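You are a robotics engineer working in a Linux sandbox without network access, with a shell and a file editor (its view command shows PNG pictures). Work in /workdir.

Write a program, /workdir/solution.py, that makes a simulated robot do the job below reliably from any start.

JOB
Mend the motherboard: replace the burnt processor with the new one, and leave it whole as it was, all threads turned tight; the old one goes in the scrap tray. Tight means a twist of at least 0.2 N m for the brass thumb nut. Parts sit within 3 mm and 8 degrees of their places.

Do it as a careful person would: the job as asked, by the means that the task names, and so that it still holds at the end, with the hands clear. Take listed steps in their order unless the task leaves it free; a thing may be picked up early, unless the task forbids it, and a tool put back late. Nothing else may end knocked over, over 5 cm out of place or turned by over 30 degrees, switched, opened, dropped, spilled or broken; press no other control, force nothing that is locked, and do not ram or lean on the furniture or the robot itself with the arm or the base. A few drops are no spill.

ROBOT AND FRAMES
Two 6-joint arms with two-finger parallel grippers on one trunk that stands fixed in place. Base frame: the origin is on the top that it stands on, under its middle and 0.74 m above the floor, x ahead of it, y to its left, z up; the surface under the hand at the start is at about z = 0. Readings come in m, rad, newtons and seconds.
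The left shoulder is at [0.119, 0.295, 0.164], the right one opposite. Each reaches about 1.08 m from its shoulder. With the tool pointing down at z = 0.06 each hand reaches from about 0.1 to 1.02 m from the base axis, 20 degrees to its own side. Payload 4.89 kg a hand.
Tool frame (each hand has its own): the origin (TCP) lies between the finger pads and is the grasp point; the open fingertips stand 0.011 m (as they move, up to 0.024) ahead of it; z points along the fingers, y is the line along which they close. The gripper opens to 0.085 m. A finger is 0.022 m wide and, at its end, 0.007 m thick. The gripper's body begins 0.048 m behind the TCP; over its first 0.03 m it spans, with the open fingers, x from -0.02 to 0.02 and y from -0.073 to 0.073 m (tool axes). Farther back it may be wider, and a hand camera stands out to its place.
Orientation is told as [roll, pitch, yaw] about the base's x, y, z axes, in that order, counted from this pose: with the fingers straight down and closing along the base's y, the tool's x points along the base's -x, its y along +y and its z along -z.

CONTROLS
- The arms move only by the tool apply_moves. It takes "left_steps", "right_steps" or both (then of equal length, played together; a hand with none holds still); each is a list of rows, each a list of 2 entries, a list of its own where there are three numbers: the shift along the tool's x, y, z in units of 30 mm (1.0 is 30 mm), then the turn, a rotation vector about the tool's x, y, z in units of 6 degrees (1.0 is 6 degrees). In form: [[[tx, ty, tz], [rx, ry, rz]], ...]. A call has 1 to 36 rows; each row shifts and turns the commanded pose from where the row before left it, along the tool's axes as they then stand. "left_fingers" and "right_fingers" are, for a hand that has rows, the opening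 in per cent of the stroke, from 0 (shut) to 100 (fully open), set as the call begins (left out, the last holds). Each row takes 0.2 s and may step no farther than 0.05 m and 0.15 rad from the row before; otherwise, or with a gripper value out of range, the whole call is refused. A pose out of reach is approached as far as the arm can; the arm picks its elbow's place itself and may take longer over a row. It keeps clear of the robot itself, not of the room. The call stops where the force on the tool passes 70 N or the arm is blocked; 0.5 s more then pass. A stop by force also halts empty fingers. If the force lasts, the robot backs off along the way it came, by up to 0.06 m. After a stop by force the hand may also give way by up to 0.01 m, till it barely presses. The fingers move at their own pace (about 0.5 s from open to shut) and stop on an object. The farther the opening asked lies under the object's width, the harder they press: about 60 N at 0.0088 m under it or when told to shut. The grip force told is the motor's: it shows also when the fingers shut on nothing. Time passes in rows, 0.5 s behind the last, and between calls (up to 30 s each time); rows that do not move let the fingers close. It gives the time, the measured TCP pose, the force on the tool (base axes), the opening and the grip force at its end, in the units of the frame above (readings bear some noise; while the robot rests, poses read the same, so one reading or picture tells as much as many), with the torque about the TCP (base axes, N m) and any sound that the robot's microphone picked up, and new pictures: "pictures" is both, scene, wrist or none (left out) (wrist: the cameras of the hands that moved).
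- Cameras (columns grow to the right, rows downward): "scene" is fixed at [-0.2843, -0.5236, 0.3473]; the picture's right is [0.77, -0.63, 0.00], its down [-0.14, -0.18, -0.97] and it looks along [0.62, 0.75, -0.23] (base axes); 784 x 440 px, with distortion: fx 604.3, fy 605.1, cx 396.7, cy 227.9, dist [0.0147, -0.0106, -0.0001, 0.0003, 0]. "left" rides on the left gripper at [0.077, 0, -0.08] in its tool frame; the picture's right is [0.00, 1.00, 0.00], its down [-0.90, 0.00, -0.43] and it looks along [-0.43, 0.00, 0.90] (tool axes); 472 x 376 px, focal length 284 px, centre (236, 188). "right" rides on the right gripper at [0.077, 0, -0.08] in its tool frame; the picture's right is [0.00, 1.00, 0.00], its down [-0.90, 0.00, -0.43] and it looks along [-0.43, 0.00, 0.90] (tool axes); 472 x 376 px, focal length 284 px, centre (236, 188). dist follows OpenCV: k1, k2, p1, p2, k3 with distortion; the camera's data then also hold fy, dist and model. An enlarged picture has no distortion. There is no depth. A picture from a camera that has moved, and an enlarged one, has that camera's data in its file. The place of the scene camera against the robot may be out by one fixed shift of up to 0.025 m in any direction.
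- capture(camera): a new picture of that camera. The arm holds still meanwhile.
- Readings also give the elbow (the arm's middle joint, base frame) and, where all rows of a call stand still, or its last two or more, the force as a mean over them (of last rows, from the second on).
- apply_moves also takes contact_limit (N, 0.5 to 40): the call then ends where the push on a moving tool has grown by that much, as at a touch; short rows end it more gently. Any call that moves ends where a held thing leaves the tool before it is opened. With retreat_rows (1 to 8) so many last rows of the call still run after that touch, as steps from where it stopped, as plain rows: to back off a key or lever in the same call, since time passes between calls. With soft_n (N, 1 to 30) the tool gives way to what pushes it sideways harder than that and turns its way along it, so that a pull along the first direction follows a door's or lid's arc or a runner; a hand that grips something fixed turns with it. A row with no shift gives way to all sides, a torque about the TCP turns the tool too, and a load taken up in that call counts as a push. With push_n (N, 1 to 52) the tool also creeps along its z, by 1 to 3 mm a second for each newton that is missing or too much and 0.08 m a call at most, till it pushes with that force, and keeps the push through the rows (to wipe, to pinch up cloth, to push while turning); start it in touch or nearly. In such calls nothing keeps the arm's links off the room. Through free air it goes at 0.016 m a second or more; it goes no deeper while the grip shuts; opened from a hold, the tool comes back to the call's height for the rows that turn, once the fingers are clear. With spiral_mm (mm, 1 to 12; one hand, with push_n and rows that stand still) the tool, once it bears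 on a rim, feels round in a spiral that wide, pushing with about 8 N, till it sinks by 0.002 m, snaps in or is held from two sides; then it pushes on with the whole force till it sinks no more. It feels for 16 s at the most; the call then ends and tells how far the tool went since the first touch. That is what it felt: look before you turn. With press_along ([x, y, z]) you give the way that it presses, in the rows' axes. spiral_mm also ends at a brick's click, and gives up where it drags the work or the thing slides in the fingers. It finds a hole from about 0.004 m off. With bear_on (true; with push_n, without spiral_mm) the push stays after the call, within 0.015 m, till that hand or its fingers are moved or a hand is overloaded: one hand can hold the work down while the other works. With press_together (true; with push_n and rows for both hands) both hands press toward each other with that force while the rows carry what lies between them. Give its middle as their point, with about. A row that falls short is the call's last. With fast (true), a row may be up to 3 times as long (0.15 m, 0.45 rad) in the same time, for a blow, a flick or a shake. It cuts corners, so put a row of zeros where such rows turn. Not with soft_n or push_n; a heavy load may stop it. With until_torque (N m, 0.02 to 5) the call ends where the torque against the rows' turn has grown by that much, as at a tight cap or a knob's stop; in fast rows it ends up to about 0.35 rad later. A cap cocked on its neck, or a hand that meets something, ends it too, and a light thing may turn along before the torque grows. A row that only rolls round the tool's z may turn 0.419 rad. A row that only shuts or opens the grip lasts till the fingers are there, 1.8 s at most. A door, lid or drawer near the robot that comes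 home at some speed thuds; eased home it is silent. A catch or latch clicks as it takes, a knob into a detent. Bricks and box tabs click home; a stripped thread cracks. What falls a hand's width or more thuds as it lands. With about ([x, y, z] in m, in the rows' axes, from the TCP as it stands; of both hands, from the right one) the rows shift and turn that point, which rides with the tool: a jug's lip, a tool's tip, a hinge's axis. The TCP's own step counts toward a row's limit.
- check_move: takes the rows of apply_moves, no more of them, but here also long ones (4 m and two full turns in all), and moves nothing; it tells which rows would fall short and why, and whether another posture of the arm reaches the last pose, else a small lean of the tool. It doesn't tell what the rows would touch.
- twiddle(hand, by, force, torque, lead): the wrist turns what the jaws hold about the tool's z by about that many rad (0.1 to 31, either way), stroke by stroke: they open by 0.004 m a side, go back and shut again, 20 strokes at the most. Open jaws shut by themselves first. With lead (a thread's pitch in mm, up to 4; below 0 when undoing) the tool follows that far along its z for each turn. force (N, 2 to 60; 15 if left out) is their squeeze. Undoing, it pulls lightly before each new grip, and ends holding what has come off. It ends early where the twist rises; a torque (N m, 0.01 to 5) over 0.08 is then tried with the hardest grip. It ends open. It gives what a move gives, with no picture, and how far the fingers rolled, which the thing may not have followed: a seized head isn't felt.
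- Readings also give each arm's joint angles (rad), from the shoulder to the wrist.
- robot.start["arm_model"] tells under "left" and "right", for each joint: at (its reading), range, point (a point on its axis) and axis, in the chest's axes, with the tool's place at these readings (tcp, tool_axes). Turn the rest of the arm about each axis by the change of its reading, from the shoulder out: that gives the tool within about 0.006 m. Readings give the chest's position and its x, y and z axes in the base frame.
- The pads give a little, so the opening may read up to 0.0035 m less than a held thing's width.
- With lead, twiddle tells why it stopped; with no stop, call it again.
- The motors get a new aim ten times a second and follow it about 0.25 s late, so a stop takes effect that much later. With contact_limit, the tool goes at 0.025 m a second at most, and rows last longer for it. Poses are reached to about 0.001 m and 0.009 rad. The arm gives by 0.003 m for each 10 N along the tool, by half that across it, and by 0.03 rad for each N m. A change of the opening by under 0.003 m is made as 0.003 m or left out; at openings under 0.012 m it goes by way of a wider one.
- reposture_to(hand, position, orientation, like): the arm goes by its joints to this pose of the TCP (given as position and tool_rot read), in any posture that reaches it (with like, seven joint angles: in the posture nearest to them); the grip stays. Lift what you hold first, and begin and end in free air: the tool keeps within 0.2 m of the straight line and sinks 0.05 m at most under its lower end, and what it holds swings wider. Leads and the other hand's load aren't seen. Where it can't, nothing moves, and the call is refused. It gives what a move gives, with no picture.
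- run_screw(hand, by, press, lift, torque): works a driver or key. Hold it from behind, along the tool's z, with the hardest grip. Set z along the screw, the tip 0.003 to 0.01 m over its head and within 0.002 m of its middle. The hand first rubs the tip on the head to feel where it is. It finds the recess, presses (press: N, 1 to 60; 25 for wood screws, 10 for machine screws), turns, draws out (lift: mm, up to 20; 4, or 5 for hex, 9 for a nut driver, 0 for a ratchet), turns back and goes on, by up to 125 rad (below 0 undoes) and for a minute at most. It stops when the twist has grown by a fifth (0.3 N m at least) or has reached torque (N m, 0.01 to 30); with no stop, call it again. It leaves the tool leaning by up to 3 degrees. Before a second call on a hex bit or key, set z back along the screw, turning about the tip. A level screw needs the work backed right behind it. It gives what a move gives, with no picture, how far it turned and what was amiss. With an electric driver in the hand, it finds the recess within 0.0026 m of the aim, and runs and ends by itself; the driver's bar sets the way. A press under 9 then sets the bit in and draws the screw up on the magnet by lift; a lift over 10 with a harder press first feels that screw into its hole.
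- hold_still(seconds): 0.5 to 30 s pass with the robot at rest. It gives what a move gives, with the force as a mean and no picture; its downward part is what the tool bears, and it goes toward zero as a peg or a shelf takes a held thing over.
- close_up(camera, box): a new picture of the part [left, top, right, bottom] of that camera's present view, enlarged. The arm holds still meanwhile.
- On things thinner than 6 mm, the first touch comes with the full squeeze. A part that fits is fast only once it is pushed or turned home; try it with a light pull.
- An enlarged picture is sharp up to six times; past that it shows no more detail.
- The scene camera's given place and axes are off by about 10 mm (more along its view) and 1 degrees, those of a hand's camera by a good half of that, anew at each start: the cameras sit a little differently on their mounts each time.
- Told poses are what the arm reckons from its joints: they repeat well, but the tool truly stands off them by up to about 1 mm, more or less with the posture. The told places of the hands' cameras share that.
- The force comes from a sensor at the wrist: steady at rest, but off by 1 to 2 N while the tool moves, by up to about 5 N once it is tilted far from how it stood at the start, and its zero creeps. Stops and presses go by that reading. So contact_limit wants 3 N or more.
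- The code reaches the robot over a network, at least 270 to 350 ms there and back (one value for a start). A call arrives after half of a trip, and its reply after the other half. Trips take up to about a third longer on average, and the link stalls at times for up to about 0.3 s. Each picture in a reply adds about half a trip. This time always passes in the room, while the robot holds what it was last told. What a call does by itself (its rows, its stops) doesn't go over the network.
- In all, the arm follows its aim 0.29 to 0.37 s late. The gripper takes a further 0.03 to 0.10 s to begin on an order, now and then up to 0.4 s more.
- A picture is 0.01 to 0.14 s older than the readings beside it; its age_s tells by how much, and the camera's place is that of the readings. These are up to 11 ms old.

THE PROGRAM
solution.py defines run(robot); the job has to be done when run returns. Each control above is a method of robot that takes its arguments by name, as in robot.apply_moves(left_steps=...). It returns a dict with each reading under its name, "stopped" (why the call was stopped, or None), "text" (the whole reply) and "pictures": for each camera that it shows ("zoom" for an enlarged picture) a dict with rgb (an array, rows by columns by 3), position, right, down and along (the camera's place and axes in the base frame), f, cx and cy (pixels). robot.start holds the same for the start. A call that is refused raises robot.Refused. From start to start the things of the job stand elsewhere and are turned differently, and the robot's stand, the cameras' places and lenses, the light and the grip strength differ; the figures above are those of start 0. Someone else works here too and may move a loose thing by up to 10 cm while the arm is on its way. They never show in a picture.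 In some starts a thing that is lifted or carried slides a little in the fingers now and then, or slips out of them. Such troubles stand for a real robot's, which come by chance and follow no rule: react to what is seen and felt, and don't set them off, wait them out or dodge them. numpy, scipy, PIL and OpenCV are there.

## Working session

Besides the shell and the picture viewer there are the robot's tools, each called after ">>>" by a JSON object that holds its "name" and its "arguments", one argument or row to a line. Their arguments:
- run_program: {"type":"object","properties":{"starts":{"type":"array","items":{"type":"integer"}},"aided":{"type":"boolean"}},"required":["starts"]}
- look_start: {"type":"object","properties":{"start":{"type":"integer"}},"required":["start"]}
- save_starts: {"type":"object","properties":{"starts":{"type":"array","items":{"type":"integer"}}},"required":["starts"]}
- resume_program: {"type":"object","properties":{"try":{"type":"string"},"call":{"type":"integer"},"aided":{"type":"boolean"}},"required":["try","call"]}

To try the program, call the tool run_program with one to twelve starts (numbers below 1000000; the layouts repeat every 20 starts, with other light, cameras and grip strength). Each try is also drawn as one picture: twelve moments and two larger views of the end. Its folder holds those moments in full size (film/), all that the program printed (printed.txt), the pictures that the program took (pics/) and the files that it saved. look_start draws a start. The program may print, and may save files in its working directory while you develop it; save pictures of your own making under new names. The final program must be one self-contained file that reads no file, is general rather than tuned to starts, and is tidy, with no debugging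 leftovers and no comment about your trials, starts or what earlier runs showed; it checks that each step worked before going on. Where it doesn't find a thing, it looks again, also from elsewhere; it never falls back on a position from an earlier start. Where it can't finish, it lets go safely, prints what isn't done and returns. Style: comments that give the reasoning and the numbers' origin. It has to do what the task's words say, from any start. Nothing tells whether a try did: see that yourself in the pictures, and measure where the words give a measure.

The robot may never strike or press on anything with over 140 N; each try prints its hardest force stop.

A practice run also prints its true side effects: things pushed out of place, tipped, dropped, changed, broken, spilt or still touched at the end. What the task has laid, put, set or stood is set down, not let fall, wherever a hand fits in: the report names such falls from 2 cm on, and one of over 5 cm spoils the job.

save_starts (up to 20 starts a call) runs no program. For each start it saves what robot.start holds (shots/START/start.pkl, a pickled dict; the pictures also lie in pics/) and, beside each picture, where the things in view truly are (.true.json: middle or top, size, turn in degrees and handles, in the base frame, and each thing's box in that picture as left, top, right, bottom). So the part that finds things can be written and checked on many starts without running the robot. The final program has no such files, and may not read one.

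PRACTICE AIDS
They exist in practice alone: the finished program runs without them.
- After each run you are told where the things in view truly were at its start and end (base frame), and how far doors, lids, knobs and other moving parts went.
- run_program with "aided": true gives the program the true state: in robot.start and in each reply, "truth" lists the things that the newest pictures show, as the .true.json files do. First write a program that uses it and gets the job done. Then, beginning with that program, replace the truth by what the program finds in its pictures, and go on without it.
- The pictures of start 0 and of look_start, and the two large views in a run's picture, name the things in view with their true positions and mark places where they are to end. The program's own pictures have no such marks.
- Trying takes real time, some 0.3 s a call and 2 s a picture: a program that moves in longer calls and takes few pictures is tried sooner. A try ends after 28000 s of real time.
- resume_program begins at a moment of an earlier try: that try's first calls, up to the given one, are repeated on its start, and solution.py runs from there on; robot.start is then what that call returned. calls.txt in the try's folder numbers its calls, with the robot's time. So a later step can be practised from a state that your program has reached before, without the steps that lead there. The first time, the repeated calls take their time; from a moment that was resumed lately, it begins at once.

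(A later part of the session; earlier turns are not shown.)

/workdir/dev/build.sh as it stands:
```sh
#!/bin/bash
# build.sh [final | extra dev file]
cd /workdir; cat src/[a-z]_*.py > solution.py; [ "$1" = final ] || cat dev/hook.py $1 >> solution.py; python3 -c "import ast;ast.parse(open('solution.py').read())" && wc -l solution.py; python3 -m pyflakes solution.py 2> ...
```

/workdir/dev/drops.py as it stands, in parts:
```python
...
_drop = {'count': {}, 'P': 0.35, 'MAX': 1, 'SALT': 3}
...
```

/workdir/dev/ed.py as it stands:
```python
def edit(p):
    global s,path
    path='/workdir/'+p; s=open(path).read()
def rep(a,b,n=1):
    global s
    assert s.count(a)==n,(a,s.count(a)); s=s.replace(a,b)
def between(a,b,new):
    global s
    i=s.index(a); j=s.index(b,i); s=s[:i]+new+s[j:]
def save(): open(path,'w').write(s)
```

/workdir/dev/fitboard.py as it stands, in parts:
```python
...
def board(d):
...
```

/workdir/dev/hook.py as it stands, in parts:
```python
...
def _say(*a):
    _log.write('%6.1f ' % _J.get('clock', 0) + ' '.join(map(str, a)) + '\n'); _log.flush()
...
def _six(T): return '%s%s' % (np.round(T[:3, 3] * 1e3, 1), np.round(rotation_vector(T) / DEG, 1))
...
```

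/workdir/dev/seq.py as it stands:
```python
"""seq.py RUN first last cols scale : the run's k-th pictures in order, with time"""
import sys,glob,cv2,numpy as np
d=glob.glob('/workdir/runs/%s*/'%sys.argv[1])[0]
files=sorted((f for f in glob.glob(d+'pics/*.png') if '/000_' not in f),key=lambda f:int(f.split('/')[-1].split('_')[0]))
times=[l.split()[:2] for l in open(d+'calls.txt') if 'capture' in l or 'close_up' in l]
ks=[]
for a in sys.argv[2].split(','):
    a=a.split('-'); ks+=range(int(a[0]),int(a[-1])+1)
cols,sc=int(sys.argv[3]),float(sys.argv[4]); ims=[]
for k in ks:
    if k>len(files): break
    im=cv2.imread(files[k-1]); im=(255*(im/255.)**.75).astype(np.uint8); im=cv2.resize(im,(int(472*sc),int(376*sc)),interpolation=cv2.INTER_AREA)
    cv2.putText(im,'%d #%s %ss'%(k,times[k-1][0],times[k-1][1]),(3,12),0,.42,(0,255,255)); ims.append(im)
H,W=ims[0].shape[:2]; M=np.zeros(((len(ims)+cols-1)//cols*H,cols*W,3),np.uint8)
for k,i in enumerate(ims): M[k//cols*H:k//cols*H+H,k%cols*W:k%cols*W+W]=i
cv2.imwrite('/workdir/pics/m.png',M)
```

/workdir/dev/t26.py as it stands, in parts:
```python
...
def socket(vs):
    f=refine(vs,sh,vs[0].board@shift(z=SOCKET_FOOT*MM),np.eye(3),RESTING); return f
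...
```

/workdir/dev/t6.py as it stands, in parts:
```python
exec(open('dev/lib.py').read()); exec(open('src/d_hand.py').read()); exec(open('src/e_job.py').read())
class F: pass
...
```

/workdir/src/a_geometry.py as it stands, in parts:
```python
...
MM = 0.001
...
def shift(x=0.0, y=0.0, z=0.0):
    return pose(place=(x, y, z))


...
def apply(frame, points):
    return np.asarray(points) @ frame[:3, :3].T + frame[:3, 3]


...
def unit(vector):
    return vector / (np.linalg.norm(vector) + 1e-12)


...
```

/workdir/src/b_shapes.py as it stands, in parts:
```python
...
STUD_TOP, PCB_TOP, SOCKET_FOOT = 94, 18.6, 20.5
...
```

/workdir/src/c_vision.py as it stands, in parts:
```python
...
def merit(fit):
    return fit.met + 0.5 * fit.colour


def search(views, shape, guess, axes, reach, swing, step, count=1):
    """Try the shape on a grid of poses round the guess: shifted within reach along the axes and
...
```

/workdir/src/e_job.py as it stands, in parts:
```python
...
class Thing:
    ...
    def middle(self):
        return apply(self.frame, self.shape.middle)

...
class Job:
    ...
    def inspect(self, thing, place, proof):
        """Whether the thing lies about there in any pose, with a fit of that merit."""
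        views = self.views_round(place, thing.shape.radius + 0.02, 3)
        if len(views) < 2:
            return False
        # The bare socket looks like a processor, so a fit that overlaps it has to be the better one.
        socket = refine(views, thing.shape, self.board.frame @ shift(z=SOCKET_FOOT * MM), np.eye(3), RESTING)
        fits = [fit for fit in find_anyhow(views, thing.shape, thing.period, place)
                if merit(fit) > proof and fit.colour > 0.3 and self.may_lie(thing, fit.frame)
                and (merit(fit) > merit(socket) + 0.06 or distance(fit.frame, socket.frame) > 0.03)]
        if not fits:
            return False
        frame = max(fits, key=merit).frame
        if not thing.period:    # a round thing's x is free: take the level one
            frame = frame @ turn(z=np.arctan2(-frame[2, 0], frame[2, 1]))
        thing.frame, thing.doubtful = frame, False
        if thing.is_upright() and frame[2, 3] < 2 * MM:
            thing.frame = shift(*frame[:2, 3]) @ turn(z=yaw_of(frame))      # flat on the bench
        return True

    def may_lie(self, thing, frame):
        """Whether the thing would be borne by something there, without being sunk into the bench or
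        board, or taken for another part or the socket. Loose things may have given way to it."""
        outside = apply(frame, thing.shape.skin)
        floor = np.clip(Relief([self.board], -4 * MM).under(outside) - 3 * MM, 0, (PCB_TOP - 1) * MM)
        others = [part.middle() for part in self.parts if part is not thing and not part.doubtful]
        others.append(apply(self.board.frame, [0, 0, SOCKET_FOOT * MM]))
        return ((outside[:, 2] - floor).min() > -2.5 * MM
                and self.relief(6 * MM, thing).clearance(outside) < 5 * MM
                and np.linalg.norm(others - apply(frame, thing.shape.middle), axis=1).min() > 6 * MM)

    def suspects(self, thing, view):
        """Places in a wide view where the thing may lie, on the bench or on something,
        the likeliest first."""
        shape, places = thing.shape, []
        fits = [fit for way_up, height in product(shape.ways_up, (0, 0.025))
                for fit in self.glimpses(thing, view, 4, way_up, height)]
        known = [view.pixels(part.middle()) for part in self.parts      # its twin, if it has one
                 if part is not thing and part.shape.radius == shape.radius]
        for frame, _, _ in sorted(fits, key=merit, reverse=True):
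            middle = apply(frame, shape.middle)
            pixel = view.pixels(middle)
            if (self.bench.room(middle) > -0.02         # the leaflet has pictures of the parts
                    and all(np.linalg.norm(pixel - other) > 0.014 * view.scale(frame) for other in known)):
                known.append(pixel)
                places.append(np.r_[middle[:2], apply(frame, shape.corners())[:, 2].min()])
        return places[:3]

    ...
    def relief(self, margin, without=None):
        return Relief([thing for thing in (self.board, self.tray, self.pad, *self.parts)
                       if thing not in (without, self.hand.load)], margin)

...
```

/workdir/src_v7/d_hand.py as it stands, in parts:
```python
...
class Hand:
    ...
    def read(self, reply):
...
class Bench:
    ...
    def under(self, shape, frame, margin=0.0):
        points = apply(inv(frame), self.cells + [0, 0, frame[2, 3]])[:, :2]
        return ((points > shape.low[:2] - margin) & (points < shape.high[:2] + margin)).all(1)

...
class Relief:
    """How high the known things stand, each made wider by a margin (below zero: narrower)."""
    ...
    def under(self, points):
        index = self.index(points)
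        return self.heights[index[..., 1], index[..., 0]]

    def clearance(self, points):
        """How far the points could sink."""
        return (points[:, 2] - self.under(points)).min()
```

View /workdir/runs/042_start150/film.png

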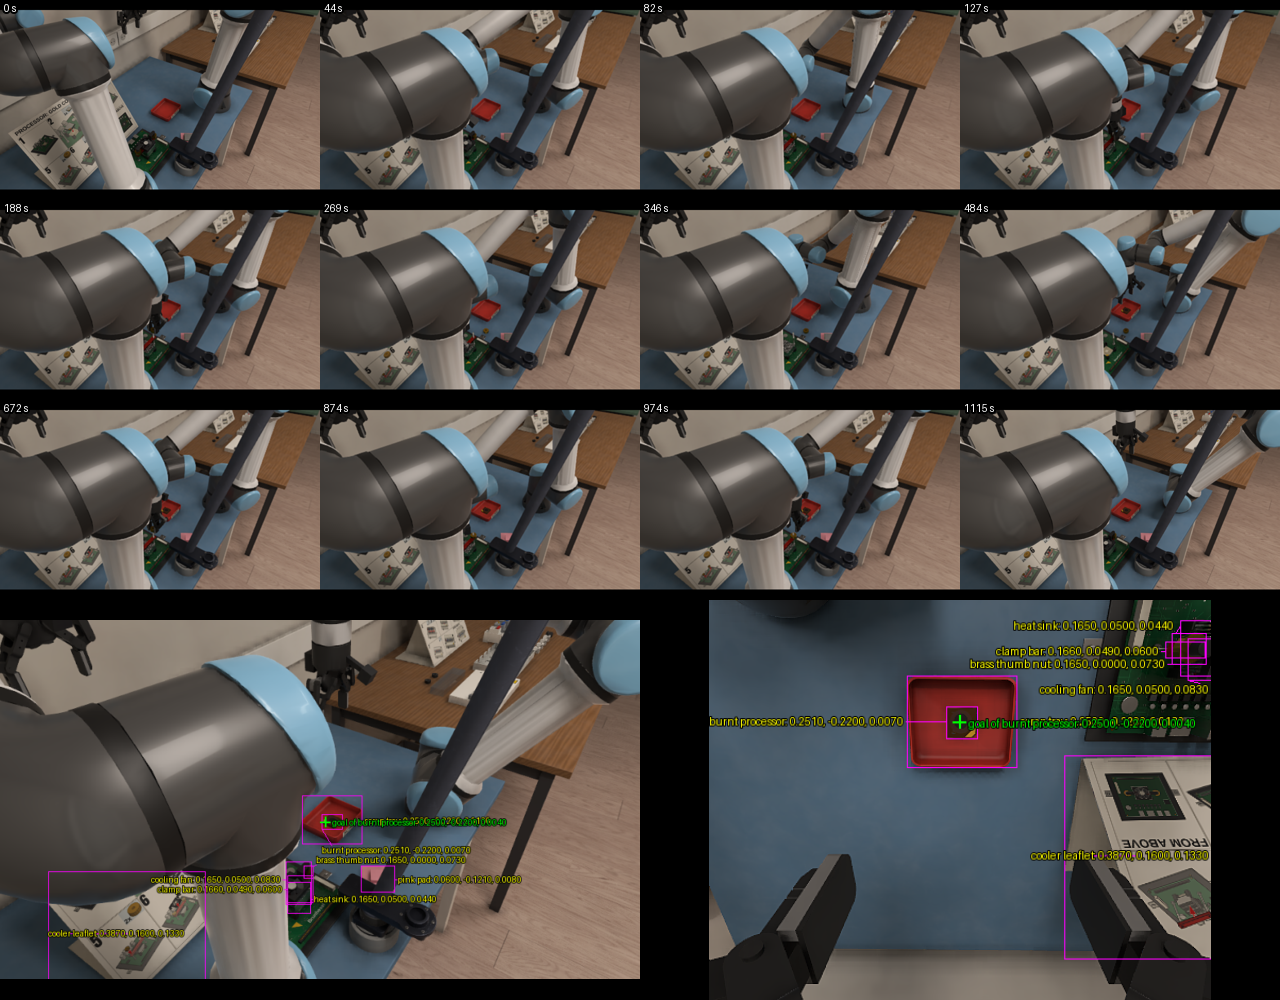

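View /workdir/pics/verify042.png

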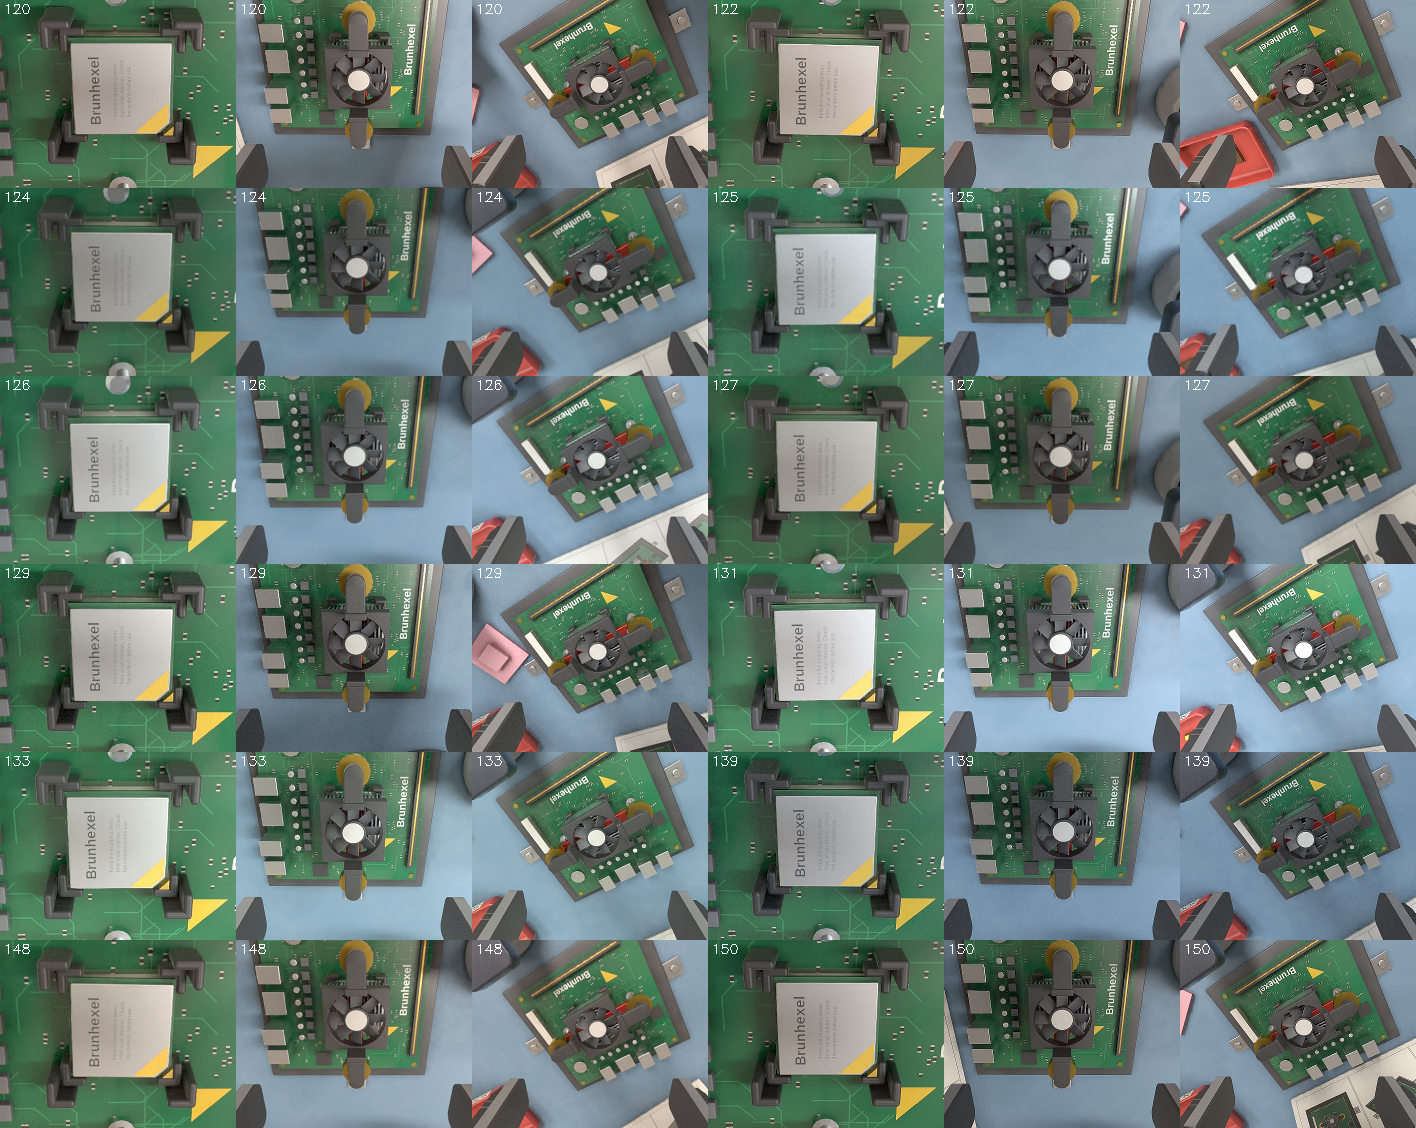

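```bash
cd /workdir && python3 dev/seq.py 042_start122 24-39,64-71 8 0.48; awk '$2>350 && $2<385' runs/042_start122/calls.txt | tr '\n' ';'
```

```text
186 351.0 s apply_moves;187 351.3 s close_up;188 352.1 s check_move;189 352.4 s check_move;190 353.7 s apply_moves;191 355.0 s apply_moves;192 357.4 s apply_moves;193 358.6 s apply_moves;194 359.0 s close_up;195 361.2 s apply_moves;196 361.5 s check_move;197 361.8 s check_move;198 369.9 s apply_moves;199 371.3 s apply_moves;200 372.9 s apply_moves;201 374.2 s apply_moves;202 375.9 s apply_moves;203 376.2 s check_move;204 376.6 s check_move;205 379.9 s apply_moves;206 380.2 s capture;
```

View /workdir/pics/m.png

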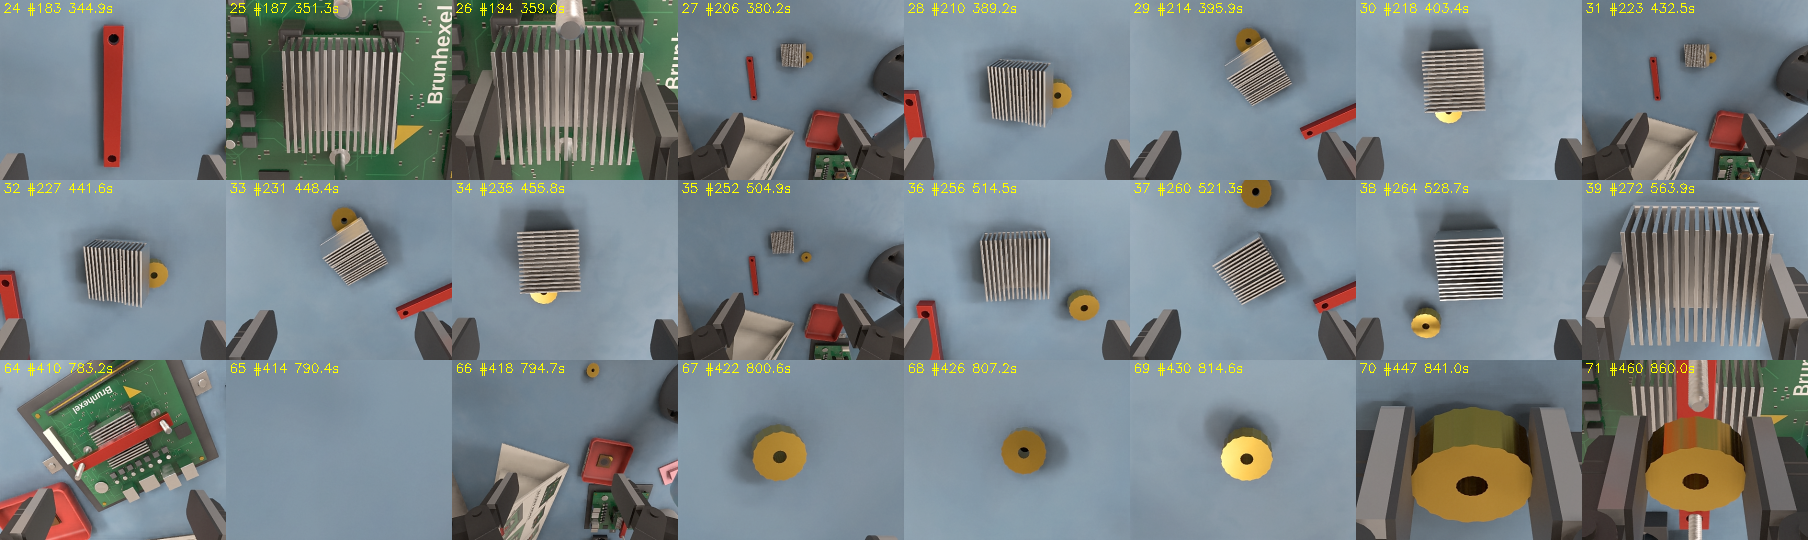

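```bash
cd /workdir && rm -rf src_v8 && cp -r src src_v8 && python3 - <<'E'
exec(open('dev/ed.py').read())
edit('src/e_job.py')
rep("self.may_lie(thing, fit.frame)","self.may_lie(thing, fit)")
between("    def may_lie(","    def suspects(",'''    def may_lie(self, thing, fit):
        """Whether the thing would be borne by something there, without being sunk into the bench or
        board, or taken for another part or the socket. Loose things may have given way to it, and
        a very good fit is believed even in the air: somebody may have moved a part under it."""
        outside = apply(fit.frame, thing.shape.skin)
        floor = np.clip(Relief([self.board], -4 * MM).under(outside) - 3 * MM, 0, (PCB_TOP - 1) * MM)
        others = [part.middle() for part in self.parts if part is not thing and not part.doubtful]
        others.append(apply(self.board.frame, [0, 0, SOCKET_FOOT * MM]))
        return ((outside[:, 2] - floor).min() > -2.5 * MM
                and (self.relief(6 * MM, thing).clearance(outside) < 5 * MM or merit(fit) > 1.05)
                and np.linalg.norm(others - apply(fit.frame, thing.shape.middle), axis=1).min() > 6 * MM)

''')
save()
E
grep -h "INSPECT" runs/0[23]*/log.txt | python3 -c "
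import sys,re
import numpy as np
for l in sys.stdin:
    m=re.search(r'INSPECT (.*) (True|False) at .* best mid \[([^\]]*)\] tilt (\d+) col (\S+) met (\S+)(?:.*took mid \[([^\]]*)\])?',l)
    if not m: continue
    me=float(m[6])+.5*float(m[5])
    if me>.95 and (m[2]=='False' or (m[7] and np.abs(np.array(m[3].split(),float)-np.array(m[7].split(),float)).max()>2)): print('%.2f'%me,' '.join(l.split())[:200])
"
cat > dev/stack.py <<'E'
# as if somebody had moved a loose part onto the place that is chosen next
_drop.update(P=0.2, SALT=4)
_fp = Job.free_place; _st = {'n': 0}
def _fp2(self, part, rest):
    frame = _fp(self, part, rest)
    rng = _st.setdefault('rng', np.random.default_rng(int(abs(self.eye.mount_error[1, 3]) * 1e5)))
    loose = [p for p in self.parts[:5] if p is not part and p.frame[2, 3] < .002 and not p.doubtful and p.name not in _st]
    if loose and _st['n'] < 2 and _st.get('last') is not part and rng.random() < 0.5:
        victim = loose[rng.integers(len(loose))]; true = victim.frame; _st['n'] += 1; _st[victim.name] = 1; _st['last'] = part
        victim.frame = shift(*0.1 * unit((frame - true)[:2, 3])) @ true
        frame = shift(*(true - frame)[:2, 3] + rng.uniform(-.025, .025, 2)) @ frame
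        _say('  PRINT STACK', part.name, 'on', victim.name, _six(true), _six(frame))
    return frame
Job.free_place = _fp2
def print(*a):
    _say('PRINT', *a)
    if 'Looking' not in a[0] and 'slipped' not in a[0]: _b.print(int(_J.get('clock', 0)), str(a[0])[:90])
E
dev/build.sh "dev/drops.py dev/stack.py"
```

```text
1.25 167.4 INSPECT fan False at [164. 104. 30.] pic 101 best mid [175.2 147.1 29.4] tilt 21 col 0.91 met 0.79 t 9 T [175 147 30] y-70.0 t21
1.27 206.2 INSPECT fan False at [172. 147. -0.] pic 117 best mid [175.3 147.1 28.9] tilt 21 col 0.94 met 0.80 t 10 T [175 147 30] y-70.0 t21
1.29 797.3 INSPECT fan False at [179. 148. 0.] pic 348 best mid [175.1 147.3 28.9] tilt 21 col 0.95 met 0.81 t 8 T [175 147 30] y-70.0 t21
1.26 859.8 INSPECT fan False at [164. 104. 30.] pic 372 best mid [175.2 147.2 29.3] tilt 21 col 0.91 met 0.80 t 10 T [175 147 30] y-70.0 t21
1.29 903.2 INSPECT fan False at [153. 174. 25.] pic 388 best mid [175.1 147.3 29.3] tilt 21 col 0.95 met 0.81 t 10 T [175 147 30] y-70.0 t21
0.98 542.3 INSPECT new processor False at [165. -49. 25.] pic 338 best mid [165.4 -49.9 23.6] tilt 0 col 0.55 met 0.71 t 5 T [ 76 -99 13] y-90.0 t32
1.39 801.7 INSPECT new processor False at [ 237. -239. -0.] pic 440 best mid [ 237.3 -239.9 6.6] tilt 0 col 1.00 met 0.89 t 6 T [ 237 -240 7] y91.0 t0
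1.01 873.4 INSPECT new processor False at [165. 68. -0.] pic 472 best mid [164.9 50.6 23.9] tilt 0 col 0.56 met 0.73 t 5 T [ 237 -240 7] y91.0 t0
1.00 1036.7 INSPECT new processor False at [169. 49. -0.] pic 549 best mid [165. 50.6 23.5] tilt 0 col 0.54 met 0.73 t 5 T [ 237 -240 7] y91.0 t0
1.37 1161.3 INSPECT new processor False at [ 238. -241. -0.] pic 606 best mid [ 237.4 -239.9 7. ] tilt 0 col 1.00 met 0.87 t 4 T [ 237 -240 7] y91.0 t0
1.03 1205.9 INSPECT new processor False at [170. 62. -0.] pic 626 best mid [164.9 50.6 23.7] tilt 0 col 0.52 met 0.77 t 5 T [ 237 -240 7] y91.0 t0
1.02 1374.7 INSPECT new processor False at [172. 43. -0.] pic 703 best mid [164.9 50.6 23.6] tilt 0 col 0.51 met 0.76 t 4 T [ 237 -240 7] y91.0 t0
0.99 108.2 INSPECT fan False at [102. 171. -0.] pic 75 best mid [ 86.7 150.9 -11. ] tilt 76 col 0.74 met 0.62 t 8 T [165 150 84] y-91.0 t0
1.06 741.0 INSPECT new processor False at [164. 60. -0.] pic 399 best mid [164.7 50.3 23.3] tilt 0 col 0.57 met 0.78 t 5 T
0.96 767.8 INSPECT new processor True at [125. 45. 25.] pic 411 best mid [151.8 52.4 31.8] tilt 60 col 0.68 met 0.62 t 5 took mid [157. 51. 41.] tilt 49 T
1.08 814.7 INSPECT new processor False at [164. 56. 0.] pic 433 best mid [164.8 50.4 23.4] tilt 0 col 0.58 met 0.79 t 5 T
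1.06 887.9 INSPECT new processor False at [164. 50. 25.] pic 467 best mid [164.8 50.5 23.6] tilt 0 col 0.54 met 0.79 t 5 T
1.08 1042.9 INSPECT new processor False at [158. 76. -0.] pic 545 best mid [164.6 50.6 23.6] tilt 0 col 0.57 met 0.80 t 5 T
0.97 418.2 INSPECT heat sink True at [166. 154. 25.] pic 230 best mid [166. 159. 34.7] tilt 90 col 0.61 met 0.66 t 15 took mid [178. 152. 45.] tilt 90 T [167 150 48] y-76.0 t10
2174 solution.py
```

>>> {"name": "run_program", "arguments": {
  "starts": [401,402,403,405,406,408,409,411,413,416,417,418],
  "aided": true
}}

```text
start 401: the program ran to its end; ended at 1179 s after 619 calls; force stops 0; side effects: none; picture: runs/043_start401/film.png
truly, at the start (base frame, m): new processor middle [0.089, -0.095, 0.019], turned -108.0 degrees; heat sink middle [0.165, 0.05, 0.044], turned -90.0 degrees; clamp bar middle [0.165, 0.05, 0.06], turned -90.0 degrees; brass thumb nut middle [0.165, 0.1, 0.073], turned -90.0 degrees; brass thumb nut middle [0.165, 0.0, 0.073], turned -90.0 degrees; cooling fan middle [0.165, 0.05, 0.083], turned -90.0 degrees; scrap tray inside top [0.25, -0.22, 0.004], turned -90.0 degrees; cooler leaflet middle [0.421, 0.094, 0.133], turned -97.0 degrees
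truly, at the end (base frame, m): new processor middle [0.089, -0.095, 0.019], turned -108.0 degrees; heat sink middle [0.165, 0.05, 0.044], turned -90.0 degrees; clamp bar middle [0.318, -0.372, 0.007], turned -45.0 degrees; brass thumb nut middle [0.157, -0.114, 0.01], turned 88.0 degrees; brass thumb nut middle [0.18, -0.113, 0.008], turned 68.0 degrees; cooling fan middle [0.371, -0.24, 0.015], turned -90.0 degrees; scrap tray inside top [0.25, -0.22, 0.004], turned -90.0 degrees; scrap tray middle [0.25, -0.22, 0.013], turned -90.0 degrees; cooler leaflet middle [0.421, 0.094, 0.133], turned -97.0 degrees
1175 Stopped: cannot grip the clamp bar. Not done: the clamp bar taken off; the heat sink taken

start 402: the program ran to its end; ended at 1180 s after 603 calls; force stops 0; side effects: none; picture: runs/043_start402/film.png
truly, at the start (base frame, m): new processor middle [0.029, -0.203, 0.019], turned -59.0 degrees; heat sink middle [0.165, -0.05, 0.044], turned -90.0 degrees; clamp bar middle [0.165, -0.05, 0.06], turned -90.0 degrees; brass thumb nut middle [0.165, 0.0, 0.073], turned -90.0 degrees; brass thumb nut middle [0.165, -0.1, 0.073], turned -90.0 degrees; cooling fan middle [0.165, -0.05, 0.083], turned -90.0 degrees; burnt processor middle [0.165, -0.05, 0.029], turned -90.0 degrees; scrap tray inside top [0.238, -0.237, 0.004], turned 80.0 degrees; cooler leaflet middle [0.497, -0.058, 0.133], turned -110.0 degrees
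truly, at the end (base frame, m): new processor middle [0.029, -0.203, 0.019], turned -59.0 degrees; heat sink middle [0.165, -0.05, 0.044], turned -90.0 degrees; clamp bar middle [0.471, -0.399, 0.007], turned -87.0 degrees; brass thumb nut middle [0.34, -0.371, 0.008], turned 71.0 degrees; cooling fan middle [0.22, 0.128, 0.015], turned -90.0 degrees; burnt processor middle [0.165, -0.05, 0.029], turned -90.0 degrees; scrap tray inside top [0.238, -0.237, 0.004], turned 80.0 degrees; scrap tray middle [0.238, -0.237, 0.013], turned 80.0 degrees; cooler leaflet middle [0.497, -0.058, 0.133], turned -110.0 degrees
1176 Stopped: cannot grip the clamp bar. Not done: the clamp bar taken off; the heat sink taken

start 403: the program ran to its end; ended at 2932 s after 1633 calls; force stops 0; side effects: none; picture: runs/043_start403/film.png
truly, at the start (base frame, m): new processor middle [0.068, -0.111, 0.019], turned -93.0 degrees; heat sink middle [0.165, 0.05, 0.044], turned -90.0 degrees; clamp bar middle [0.165, 0.05, 0.06], turned -90.0 degrees; brass thumb nut middle [0.165, 0.1, 0.073], turned -90.0 degrees; brass thumb nut middle [0.165, 0.0, 0.073], turned -90.0 degrees; cooling fan middle [0.165, 0.05, 0.083], turned -90.0 degrees; scrap tray inside top [0.25, -0.22, 0.004], turned -90.0 degrees; cooler leaflet middle [0.506, -0.055, 0.133], turned -100.0 degrees
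truly, at the end (base frame, m): heat sink middle [0.165, 0.05, 0.045], turned -90.0 degrees; clamp bar middle [0.165, 0.05, 0.061], turned -90.0 degrees; brass thumb nut middle [0.041, 0.042, 0.008], turned 123.0 degrees; brass thumb nut middle [0.165, 0.0, 0.073], turned 65.0 degrees; cooling fan middle [0.304, 0.166, 0.015], turned -132.0 degrees; burnt processor middle [0.239, -0.228, 0.007], turned -2.0 degrees; scrap tray inside top [0.238, -0.228, 0.004], turned -93.0 degrees; cooler leaflet middle [0.525, -0.054, 0.133], turned -104.0 degrees; scrap tray middle [0.238, -0.228, 0.013], turned -93.0 degrees
2927 Stopped: cannot find the second thumb nut. Not done: the second thumb nut screwed on; the

start 405: the program ran to its end; ended at 1711 s after 928 calls; force stops 0; side effects: none; picture: runs/043_start405/film.png
truly, at the start (base frame, m): new processor middle [0.017, -0.188, 0.019], turned -76.0 degrees; heat sink middle [0.165, -0.05, 0.044], turned -90.0 degrees; clamp bar middle [0.165, -0.05, 0.06], turned -90.0 degrees; brass thumb nut middle [0.165, 0.0, 0.073], turned -90.0 degrees; brass thumb nut middle [0.165, -0.1, 0.073], turned -90.0 degrees; cooling fan middle [0.165, -0.05, 0.083], turned -90.0 degrees; cooler leaflet middle [0.468, -0.057, 0.133], turned -96.0 degrees; scrap tray middle [0.25, -0.32, 0.013], turned -90.0 degrees
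truly, at the end (base frame, m): heat sink middle [0.165, -0.05, 0.045], turned -90.0 degrees; clamp bar middle [0.165, -0.049, 0.06], turned -90.0 degrees; brass thumb nut middle [0.165, 0.0, 0.073], turned -33.0 degrees; brass thumb nut middle [0.165, -0.1, 0.073], turned 137.0 degrees; cooling fan middle [0.165, -0.05, 0.083], turned -90.0 degrees; burnt processor middle [0.251, -0.319, 0.007], turned -179.0 degrees; scrap tray inside top [0.25, -0.32, 0.004], turned -90.0 degrees; scrap tray middle [0.25, -0.32, 0.013], turned -90.0 degrees; cooler leaflet middle [0.468, -0.057, 0.133], turned -96.0 degrees; pink pad middle [0.017, -0.188, 0.008], turned -75.0 degrees
1706 The motherboard is mended.

start 406: the program ran to its end; ended at 2370 s after 1196 calls; force stops 0; side effects: none; picture: runs/043_start406/film.png
truly, at the start (base frame, m): new processor middle [0.046, -0.144, 0.019], turned -64.0 degrees; heat sink middle [0.165, 0.05, 0.044], turned -90.0 degrees; clamp bar middle [0.165, 0.05, 0.06], turned -90.0 degrees; brass thumb nut middle [0.165, 0.1, 0.073], turned -90.0 degrees; brass thumb nut middle [0.165, 0.0, 0.073], turned -90.0 degrees; cooling fan middle [0.165, 0.05, 0.083], turned -90.0 degrees; scrap tray inside top [0.25, -0.22, 0.004], turned -90.0 degrees; cooler leaflet middle [0.423, -0.035, 0.133], turned -90.0 degrees; scrap tray middle [0.25, -0.22, 0.013], turned -90.0 degrees
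truly, at the end (base frame, m): heat sink middle [0.164, 0.05, 0.045], turned -90.0 degrees; clamp bar middle [0.164, 0.05, 0.06], turned -90.0 degrees; brass thumb nut middle [0.165, 0.0, 0.073], turned 108.0 degrees; brass thumb nut middle [0.165, 0.1, 0.073], turned -23.0 degrees; cooling fan middle [0.165, 0.05, 0.083], turned -90.0 degrees; burnt processor middle [0.25, -0.218, 0.007], turned 0.0 degrees; scrap tray inside top [0.25, -0.22, 0.004], turned -90.0 degrees; scrap tray middle [0.25, -0.22, 0.013], turned -90.0 degrees; cooler leaflet middle [0.423, -0.035, 0.133], turned -90.0 degrees; pink pad middle [0.045, -0.144, 0.008], turned -64.0 degrees
2365 The motherboard is mended.

start 408: the program ran to its end; ended at 2187 s after 1086 calls; force stops 0; side effects: none; picture: runs/043_start408/film.png
truly, at the start (base frame, m): new processor middle [0.008, -0.132, 0.019], turned -67.0 degrees; heat sink middle [0.165, 0.05, 0.044], turned -90.0 degrees; clamp bar middle [0.165, 0.05, 0.06], turned -90.0 degrees; brass thumb nut middle [0.165, 0.1, 0.073], turned -90.0 degrees; brass thumb nut middle [0.165, 0.0, 0.073], turned -90.0 degrees; cooling fan middle [0.165, 0.05, 0.083], turned -90.0 degrees; scrap tray inside top [0.25, -0.22, 0.004], turned -90.0 degrees; cooler leaflet middle [0.499, -0.038, 0.133], turned -76.0 degrees; scrap tray middle [0.25, -0.22, 0.013], turned -90.0 degrees
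truly, at the end (base frame, m): heat sink middle [0.164, 0.051, 0.045], turned -90.0 degrees; clamp bar middle [0.164, 0.051, 0.06], turned -90.0 degrees; brass thumb nut middle [0.165, 0.1, 0.073], turned 27.0 degrees; brass thumb nut middle [0.165, 0.0, 0.073], turned -174.0 degrees; cooling fan middle [0.165, 0.05, 0.083], turned -90.0 degrees; burnt processor middle [0.249, -0.22, 0.007], turned 0.0 degrees; scrap tray inside top [0.25, -0.22, 0.004], turned -90.0 degrees; scrap tray middle [0.25, -0.22, 0.013], turned -90.0 degrees; cooler leaflet middle [0.499, -0.038, 0.133], turned -76.0 degrees; pink pad middle [0.009, -0.132, 0.008], turned -67.0 degrees
2182 The motherboard is mended.

start 409: the program ran to its end; ended at 2859 s after 1437 calls; force stops 1, the hardest at 70 N; side effects: none; picture: runs/043_start409/film.png
truly, at the start (base frame, m): new processor middle [0.12, -0.001, 0.019], turned -72.0 degrees; heat sink middle [0.165, 0.15, 0.044], turned -90.0 degrees; clamp bar middle [0.165, 0.15, 0.06], turned -90.0 degrees; brass thumb nut middle [0.165, 0.2, 0.073], turned -90.0 degrees; brass thumb nut middle [0.165, 0.1, 0.073], turned -90.0 degrees; cooling fan middle [0.165, 0.15, 0.083], turned -90.0 degrees; scrap tray inside top [0.25, -0.12, 0.004], turned -90.0 degrees; cooler leaflet middle [0.486, 0.268, 0.133], turned -99.0 degrees; scrap tray middle [0.25, -0.12, 0.013], turned -90.0 degrees
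truly, at the end (base frame, m): heat sink middle [0.165, 0.15, 0.045], turned -90.0 degrees; clamp bar middle [0.165, 0.15, 0.061], turned -90.0 degrees; brass thumb nut middle [0.165, 0.1, 0.073], turned 101.0 degrees; brass thumb nut middle [0.165, 0.2, 0.073], turned 103.0 degrees; cooling fan middle [0.165, 0.15, 0.083], turned -90.0 degrees; burnt processor middle [0.252, -0.12, 0.007], turned 0.0 degrees; scrap tray inside top [0.252, -0.12, 0.004], turned -90.0 degrees; scrap tray middle [0.252, -0.12, 0.013], turned -90.0 degrees; pink pad middle [0.12, -0.001, 0.008], turned -72.0 degrees; cooler leaflet middle [0.486, 0.268, 0.133], turned -99.0 degrees
2853 The motherboard is mended.

start 411: the program ran to its end; ended at 1918 s after 1014 calls; force stops 7, the hardest at 138 N; side effects: pc burnt was dropped, not set down; picture: runs/043_start411/film.png
truly, at the start (base frame, m): new processor middle [0.044, -0.143, 0.019], turned -61.0 degrees; heat sink middle [0.165, 0.05, 0.044], turned -90.0 degrees; clamp bar middle [0.165, 0.05, 0.06], turned -90.0 degrees; brass thumb nut middle [0.165, 0.1, 0.073], turned -90.0 degrees; brass thumb nut middle [0.165, 0.0, 0.073], turned -90.0 degrees; cooling fan middle [0.165, 0.05, 0.083], turned -90.0 degrees; scrap tray inside top [0.25, -0.22, 0.004], turned -90.0 degrees; cooler leaflet middle [0.51, -0.023, 0.133], turned -107.0 degrees
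truly, at the end (base frame, m): new processor middle [0.044, -0.143, 0.019], turned -61.0 degrees; heat sink middle [0.48, -0.37, 0.013], turned -90.0 degrees; clamp bar middle [0.36, -0.34, 0.005], turned 39.0 degrees; brass thumb nut middle [0.141, -0.15, 0.008], turned 58.0 degrees; brass thumb nut middle [0.153, -0.1, 0.008], turned 52.0 degrees; cooling fan middle [0.213, 0.277, 0.015], turned 30.0 degrees; burnt processor middle [0.193, -0.008, 0.021], turned -80.0 degrees; scrap tray inside top [0.25, -0.22, 0.004], turned -90.0 degrees; scrap tray middle [0.25, -0.22, 0.013], turned -90.0 degrees; pink pad middle [0.044, -0.143, 0.008], turned -61.0 degrees; cooler leaflet middle [0.51, -0.023, 0.133], turned -107.0 degrees
1913 Stopped: cannot grip the burnt processor. Not done: the burnt processor laid in the scrap

start 413: the program ran to its end; ended at 537 s after 498 calls; force stops 0; side effects: none; picture: runs/043_start413/film.png
truly, at the start (base frame, m): new processor middle [0.075, -0.166, 0.019], turned -72.0 degrees; heat sink middle [0.165, 0.05, 0.044], turned -90.0 degrees; clamp bar middle [0.165, 0.05, 0.06], turned -90.0 degrees; brass thumb nut middle [0.165, 0.1, 0.073], turned -90.0 degrees; brass thumb nut middle [0.165, 0.0, 0.073], turned -90.0 degrees; cooling fan middle [0.165, 0.05, 0.083], turned -90.0 degrees; scrap tray inside top [0.25, -0.22, 0.004], turned -90.0 degrees; cooler leaflet middle [0.51, 0.042, 0.133], turned -85.0 degrees; scrap tray middle [0.25, -0.22, 0.013], turned -90.0 degrees
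truly, at the end (base frame, m): new processor middle [0.075, -0.166, 0.019], turned -72.0 degrees; heat sink middle [0.165, 0.05, 0.044], turned -90.0 degrees; clamp bar middle [0.165, 0.05, 0.06], turned -90.0 degrees; brass thumb nut middle [0.165, 0.1, 0.073], turned -90.0 degrees; brass thumb nut middle [0.262, 0.282, 0.025], turned -53.0 degrees; cooling fan middle [0.265, 0.263, 0.015], turned -109.0 degrees; burnt processor middle [0.165, 0.05, 0.029], turned -90.0 degrees; scrap tray inside top [0.25, -0.22, 0.004], turned -90.0 degrees; cooler leaflet middle [0.511, 0.042, 0.133], turned -85.0 degrees
435 Stopped: no way to put the first thumb nut down. Not done: the first thumb nut taken off;

start 416: the program ran to its end; ended at 1229 s after 671 calls; force stops 0; side effects: none; picture: runs/043_start416/film.png
truly, at the start (base frame, m): new processor middle [0.04, -0.11, 0.019], turned -118.0 degrees; heat sink middle [0.165, 0.1, 0.044], turned -90.0 degrees; clamp bar middle [0.165, 0.1, 0.06], turned -90.0 degrees; brass thumb nut middle [0.165, 0.15, 0.073], turned -90.0 degrees; brass thumb nut middle [0.165, 0.05, 0.073], turned -90.0 degrees; cooling fan middle [0.165, 0.1, 0.083], turned -90.0 degrees; cooler leaflet middle [0.488, 0.101, 0.133], turned -102.0 degrees
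truly, at the end (base frame, m): new processor middle [0.356, -0.227, 0.015], turned -112.0 degrees; heat sink middle [0.33, -0.339, 0.013], turned -90.0 degrees; clamp bar middle [0.5, -0.24, 0.005], turned -90.0 degrees; brass thumb nut middle [0.15, -0.14, 0.008], turned 164.0 degrees; brass thumb nut middle [0.17, -0.051, 0.008], turned 72.0 degrees; cooling fan middle [0.377, -0.221, 0.015], turned -87.0 degrees; burnt processor middle [0.25, -0.17, 0.007], turned -180.0 degrees; scrap tray inside top [0.25, -0.17, 0.004], turned -90.0 degrees; scrap tray middle [0.25, -0.17, 0.013], turned -90.0 degrees; cooler leaflet middle [0.488, 0.101, 0.133], turned -102.0 degrees
1225 Stopped: cannot grip the new processor. Not done: the new processor put on; the heat sink

start 417: the program ran to its end; ended at 2175 s after 1069 calls; force stops 0; side effects: none; picture: runs/043_start417/film.png
truly, at the start (base frame, m): new processor middle [0.104, 0.0, 0.019], turned -71.0 degrees; heat sink middle [0.165, 0.15, 0.044], turned -90.0 degrees; clamp bar middle [0.165, 0.15, 0.06], turned -90.0 degrees; brass thumb nut middle [0.165, 0.2, 0.073], turned -90.0 degrees; brass thumb nut middle [0.165, 0.1, 0.073], turned -90.0 degrees; cooling fan middle [0.165, 0.15, 0.083], turned -90.0 degrees; scrap tray inside top [0.25, -0.12, 0.004], turned -90.0 degrees; cooler leaflet middle [0.496, 0.034, 0.133], turned -95.0 degrees; scrap tray middle [0.25, -0.12, 0.013], turned -90.0 degrees; pink pad middle [0.104, 0.0, 0.008], turned -71.0 degrees
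truly, at the end (base frame, m): 
2171 Stopped: cannot grip the first thumb nut. Not done: the first thumb nut taken off; the sec

start 418: the program ran to its end; ended at 1668 s after 850 calls; force stops 0; side effects: none; picture: runs/043_start418/film.png
truly, at the start (base frame, m): new processor middle [0.042, -0.178, 0.019], turned -125.0 degrees; heat sink middle [0.165, -0.05, 0.044], turned -90.0 degrees; clamp bar middle [0.165, -0.05, 0.06], turned -90.0 degrees; brass thumb nut middle [0.165, 0.0, 0.073], turned -90.0 degrees; brass thumb nut middle [0.165, -0.1, 0.073], turned -90.0 degrees; cooling fan middle [0.165, -0.05, 0.083], turned -90.0 degrees; scrap tray inside top [0.25, -0.32, 0.004], turned -90.0 degrees; cooler leaflet middle [0.452, -0.032, 0.133], turned -81.0 degrees; scrap tray middle [0.25, -0.32, 0.013], turned -90.0 degrees
truly, at the end (base frame, m): heat sink middle [0.165, -0.05, 0.045], turned 90.0 degrees; clamp bar middle [0.165, -0.05, 0.06], turned -90.0 degrees; brass thumb nut middle [0.165, 0.0, 0.073], turned 179.0 degrees; brass thumb nut middle [0.165, -0.1, 0.073], turned -135.0 degrees; cooling fan middle [0.165, -0.05, 0.083], turned -90.0 degrees; burnt processor middle [0.256, -0.32, 0.007], turned 179.0 degrees; scrap tray inside top [0.25, -0.32, 0.004], turned -90.0 degrees; scrap tray middle [0.25, -0.32, 0.013], turned -90.0 degrees; pink pad middle [0.042, -0.178, 0.008], turned -125.0 degrees; cooler leaflet middle [0.452, -0.032, 0.133], turned -81.0 degrees
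1663 The motherboard is mended.
```

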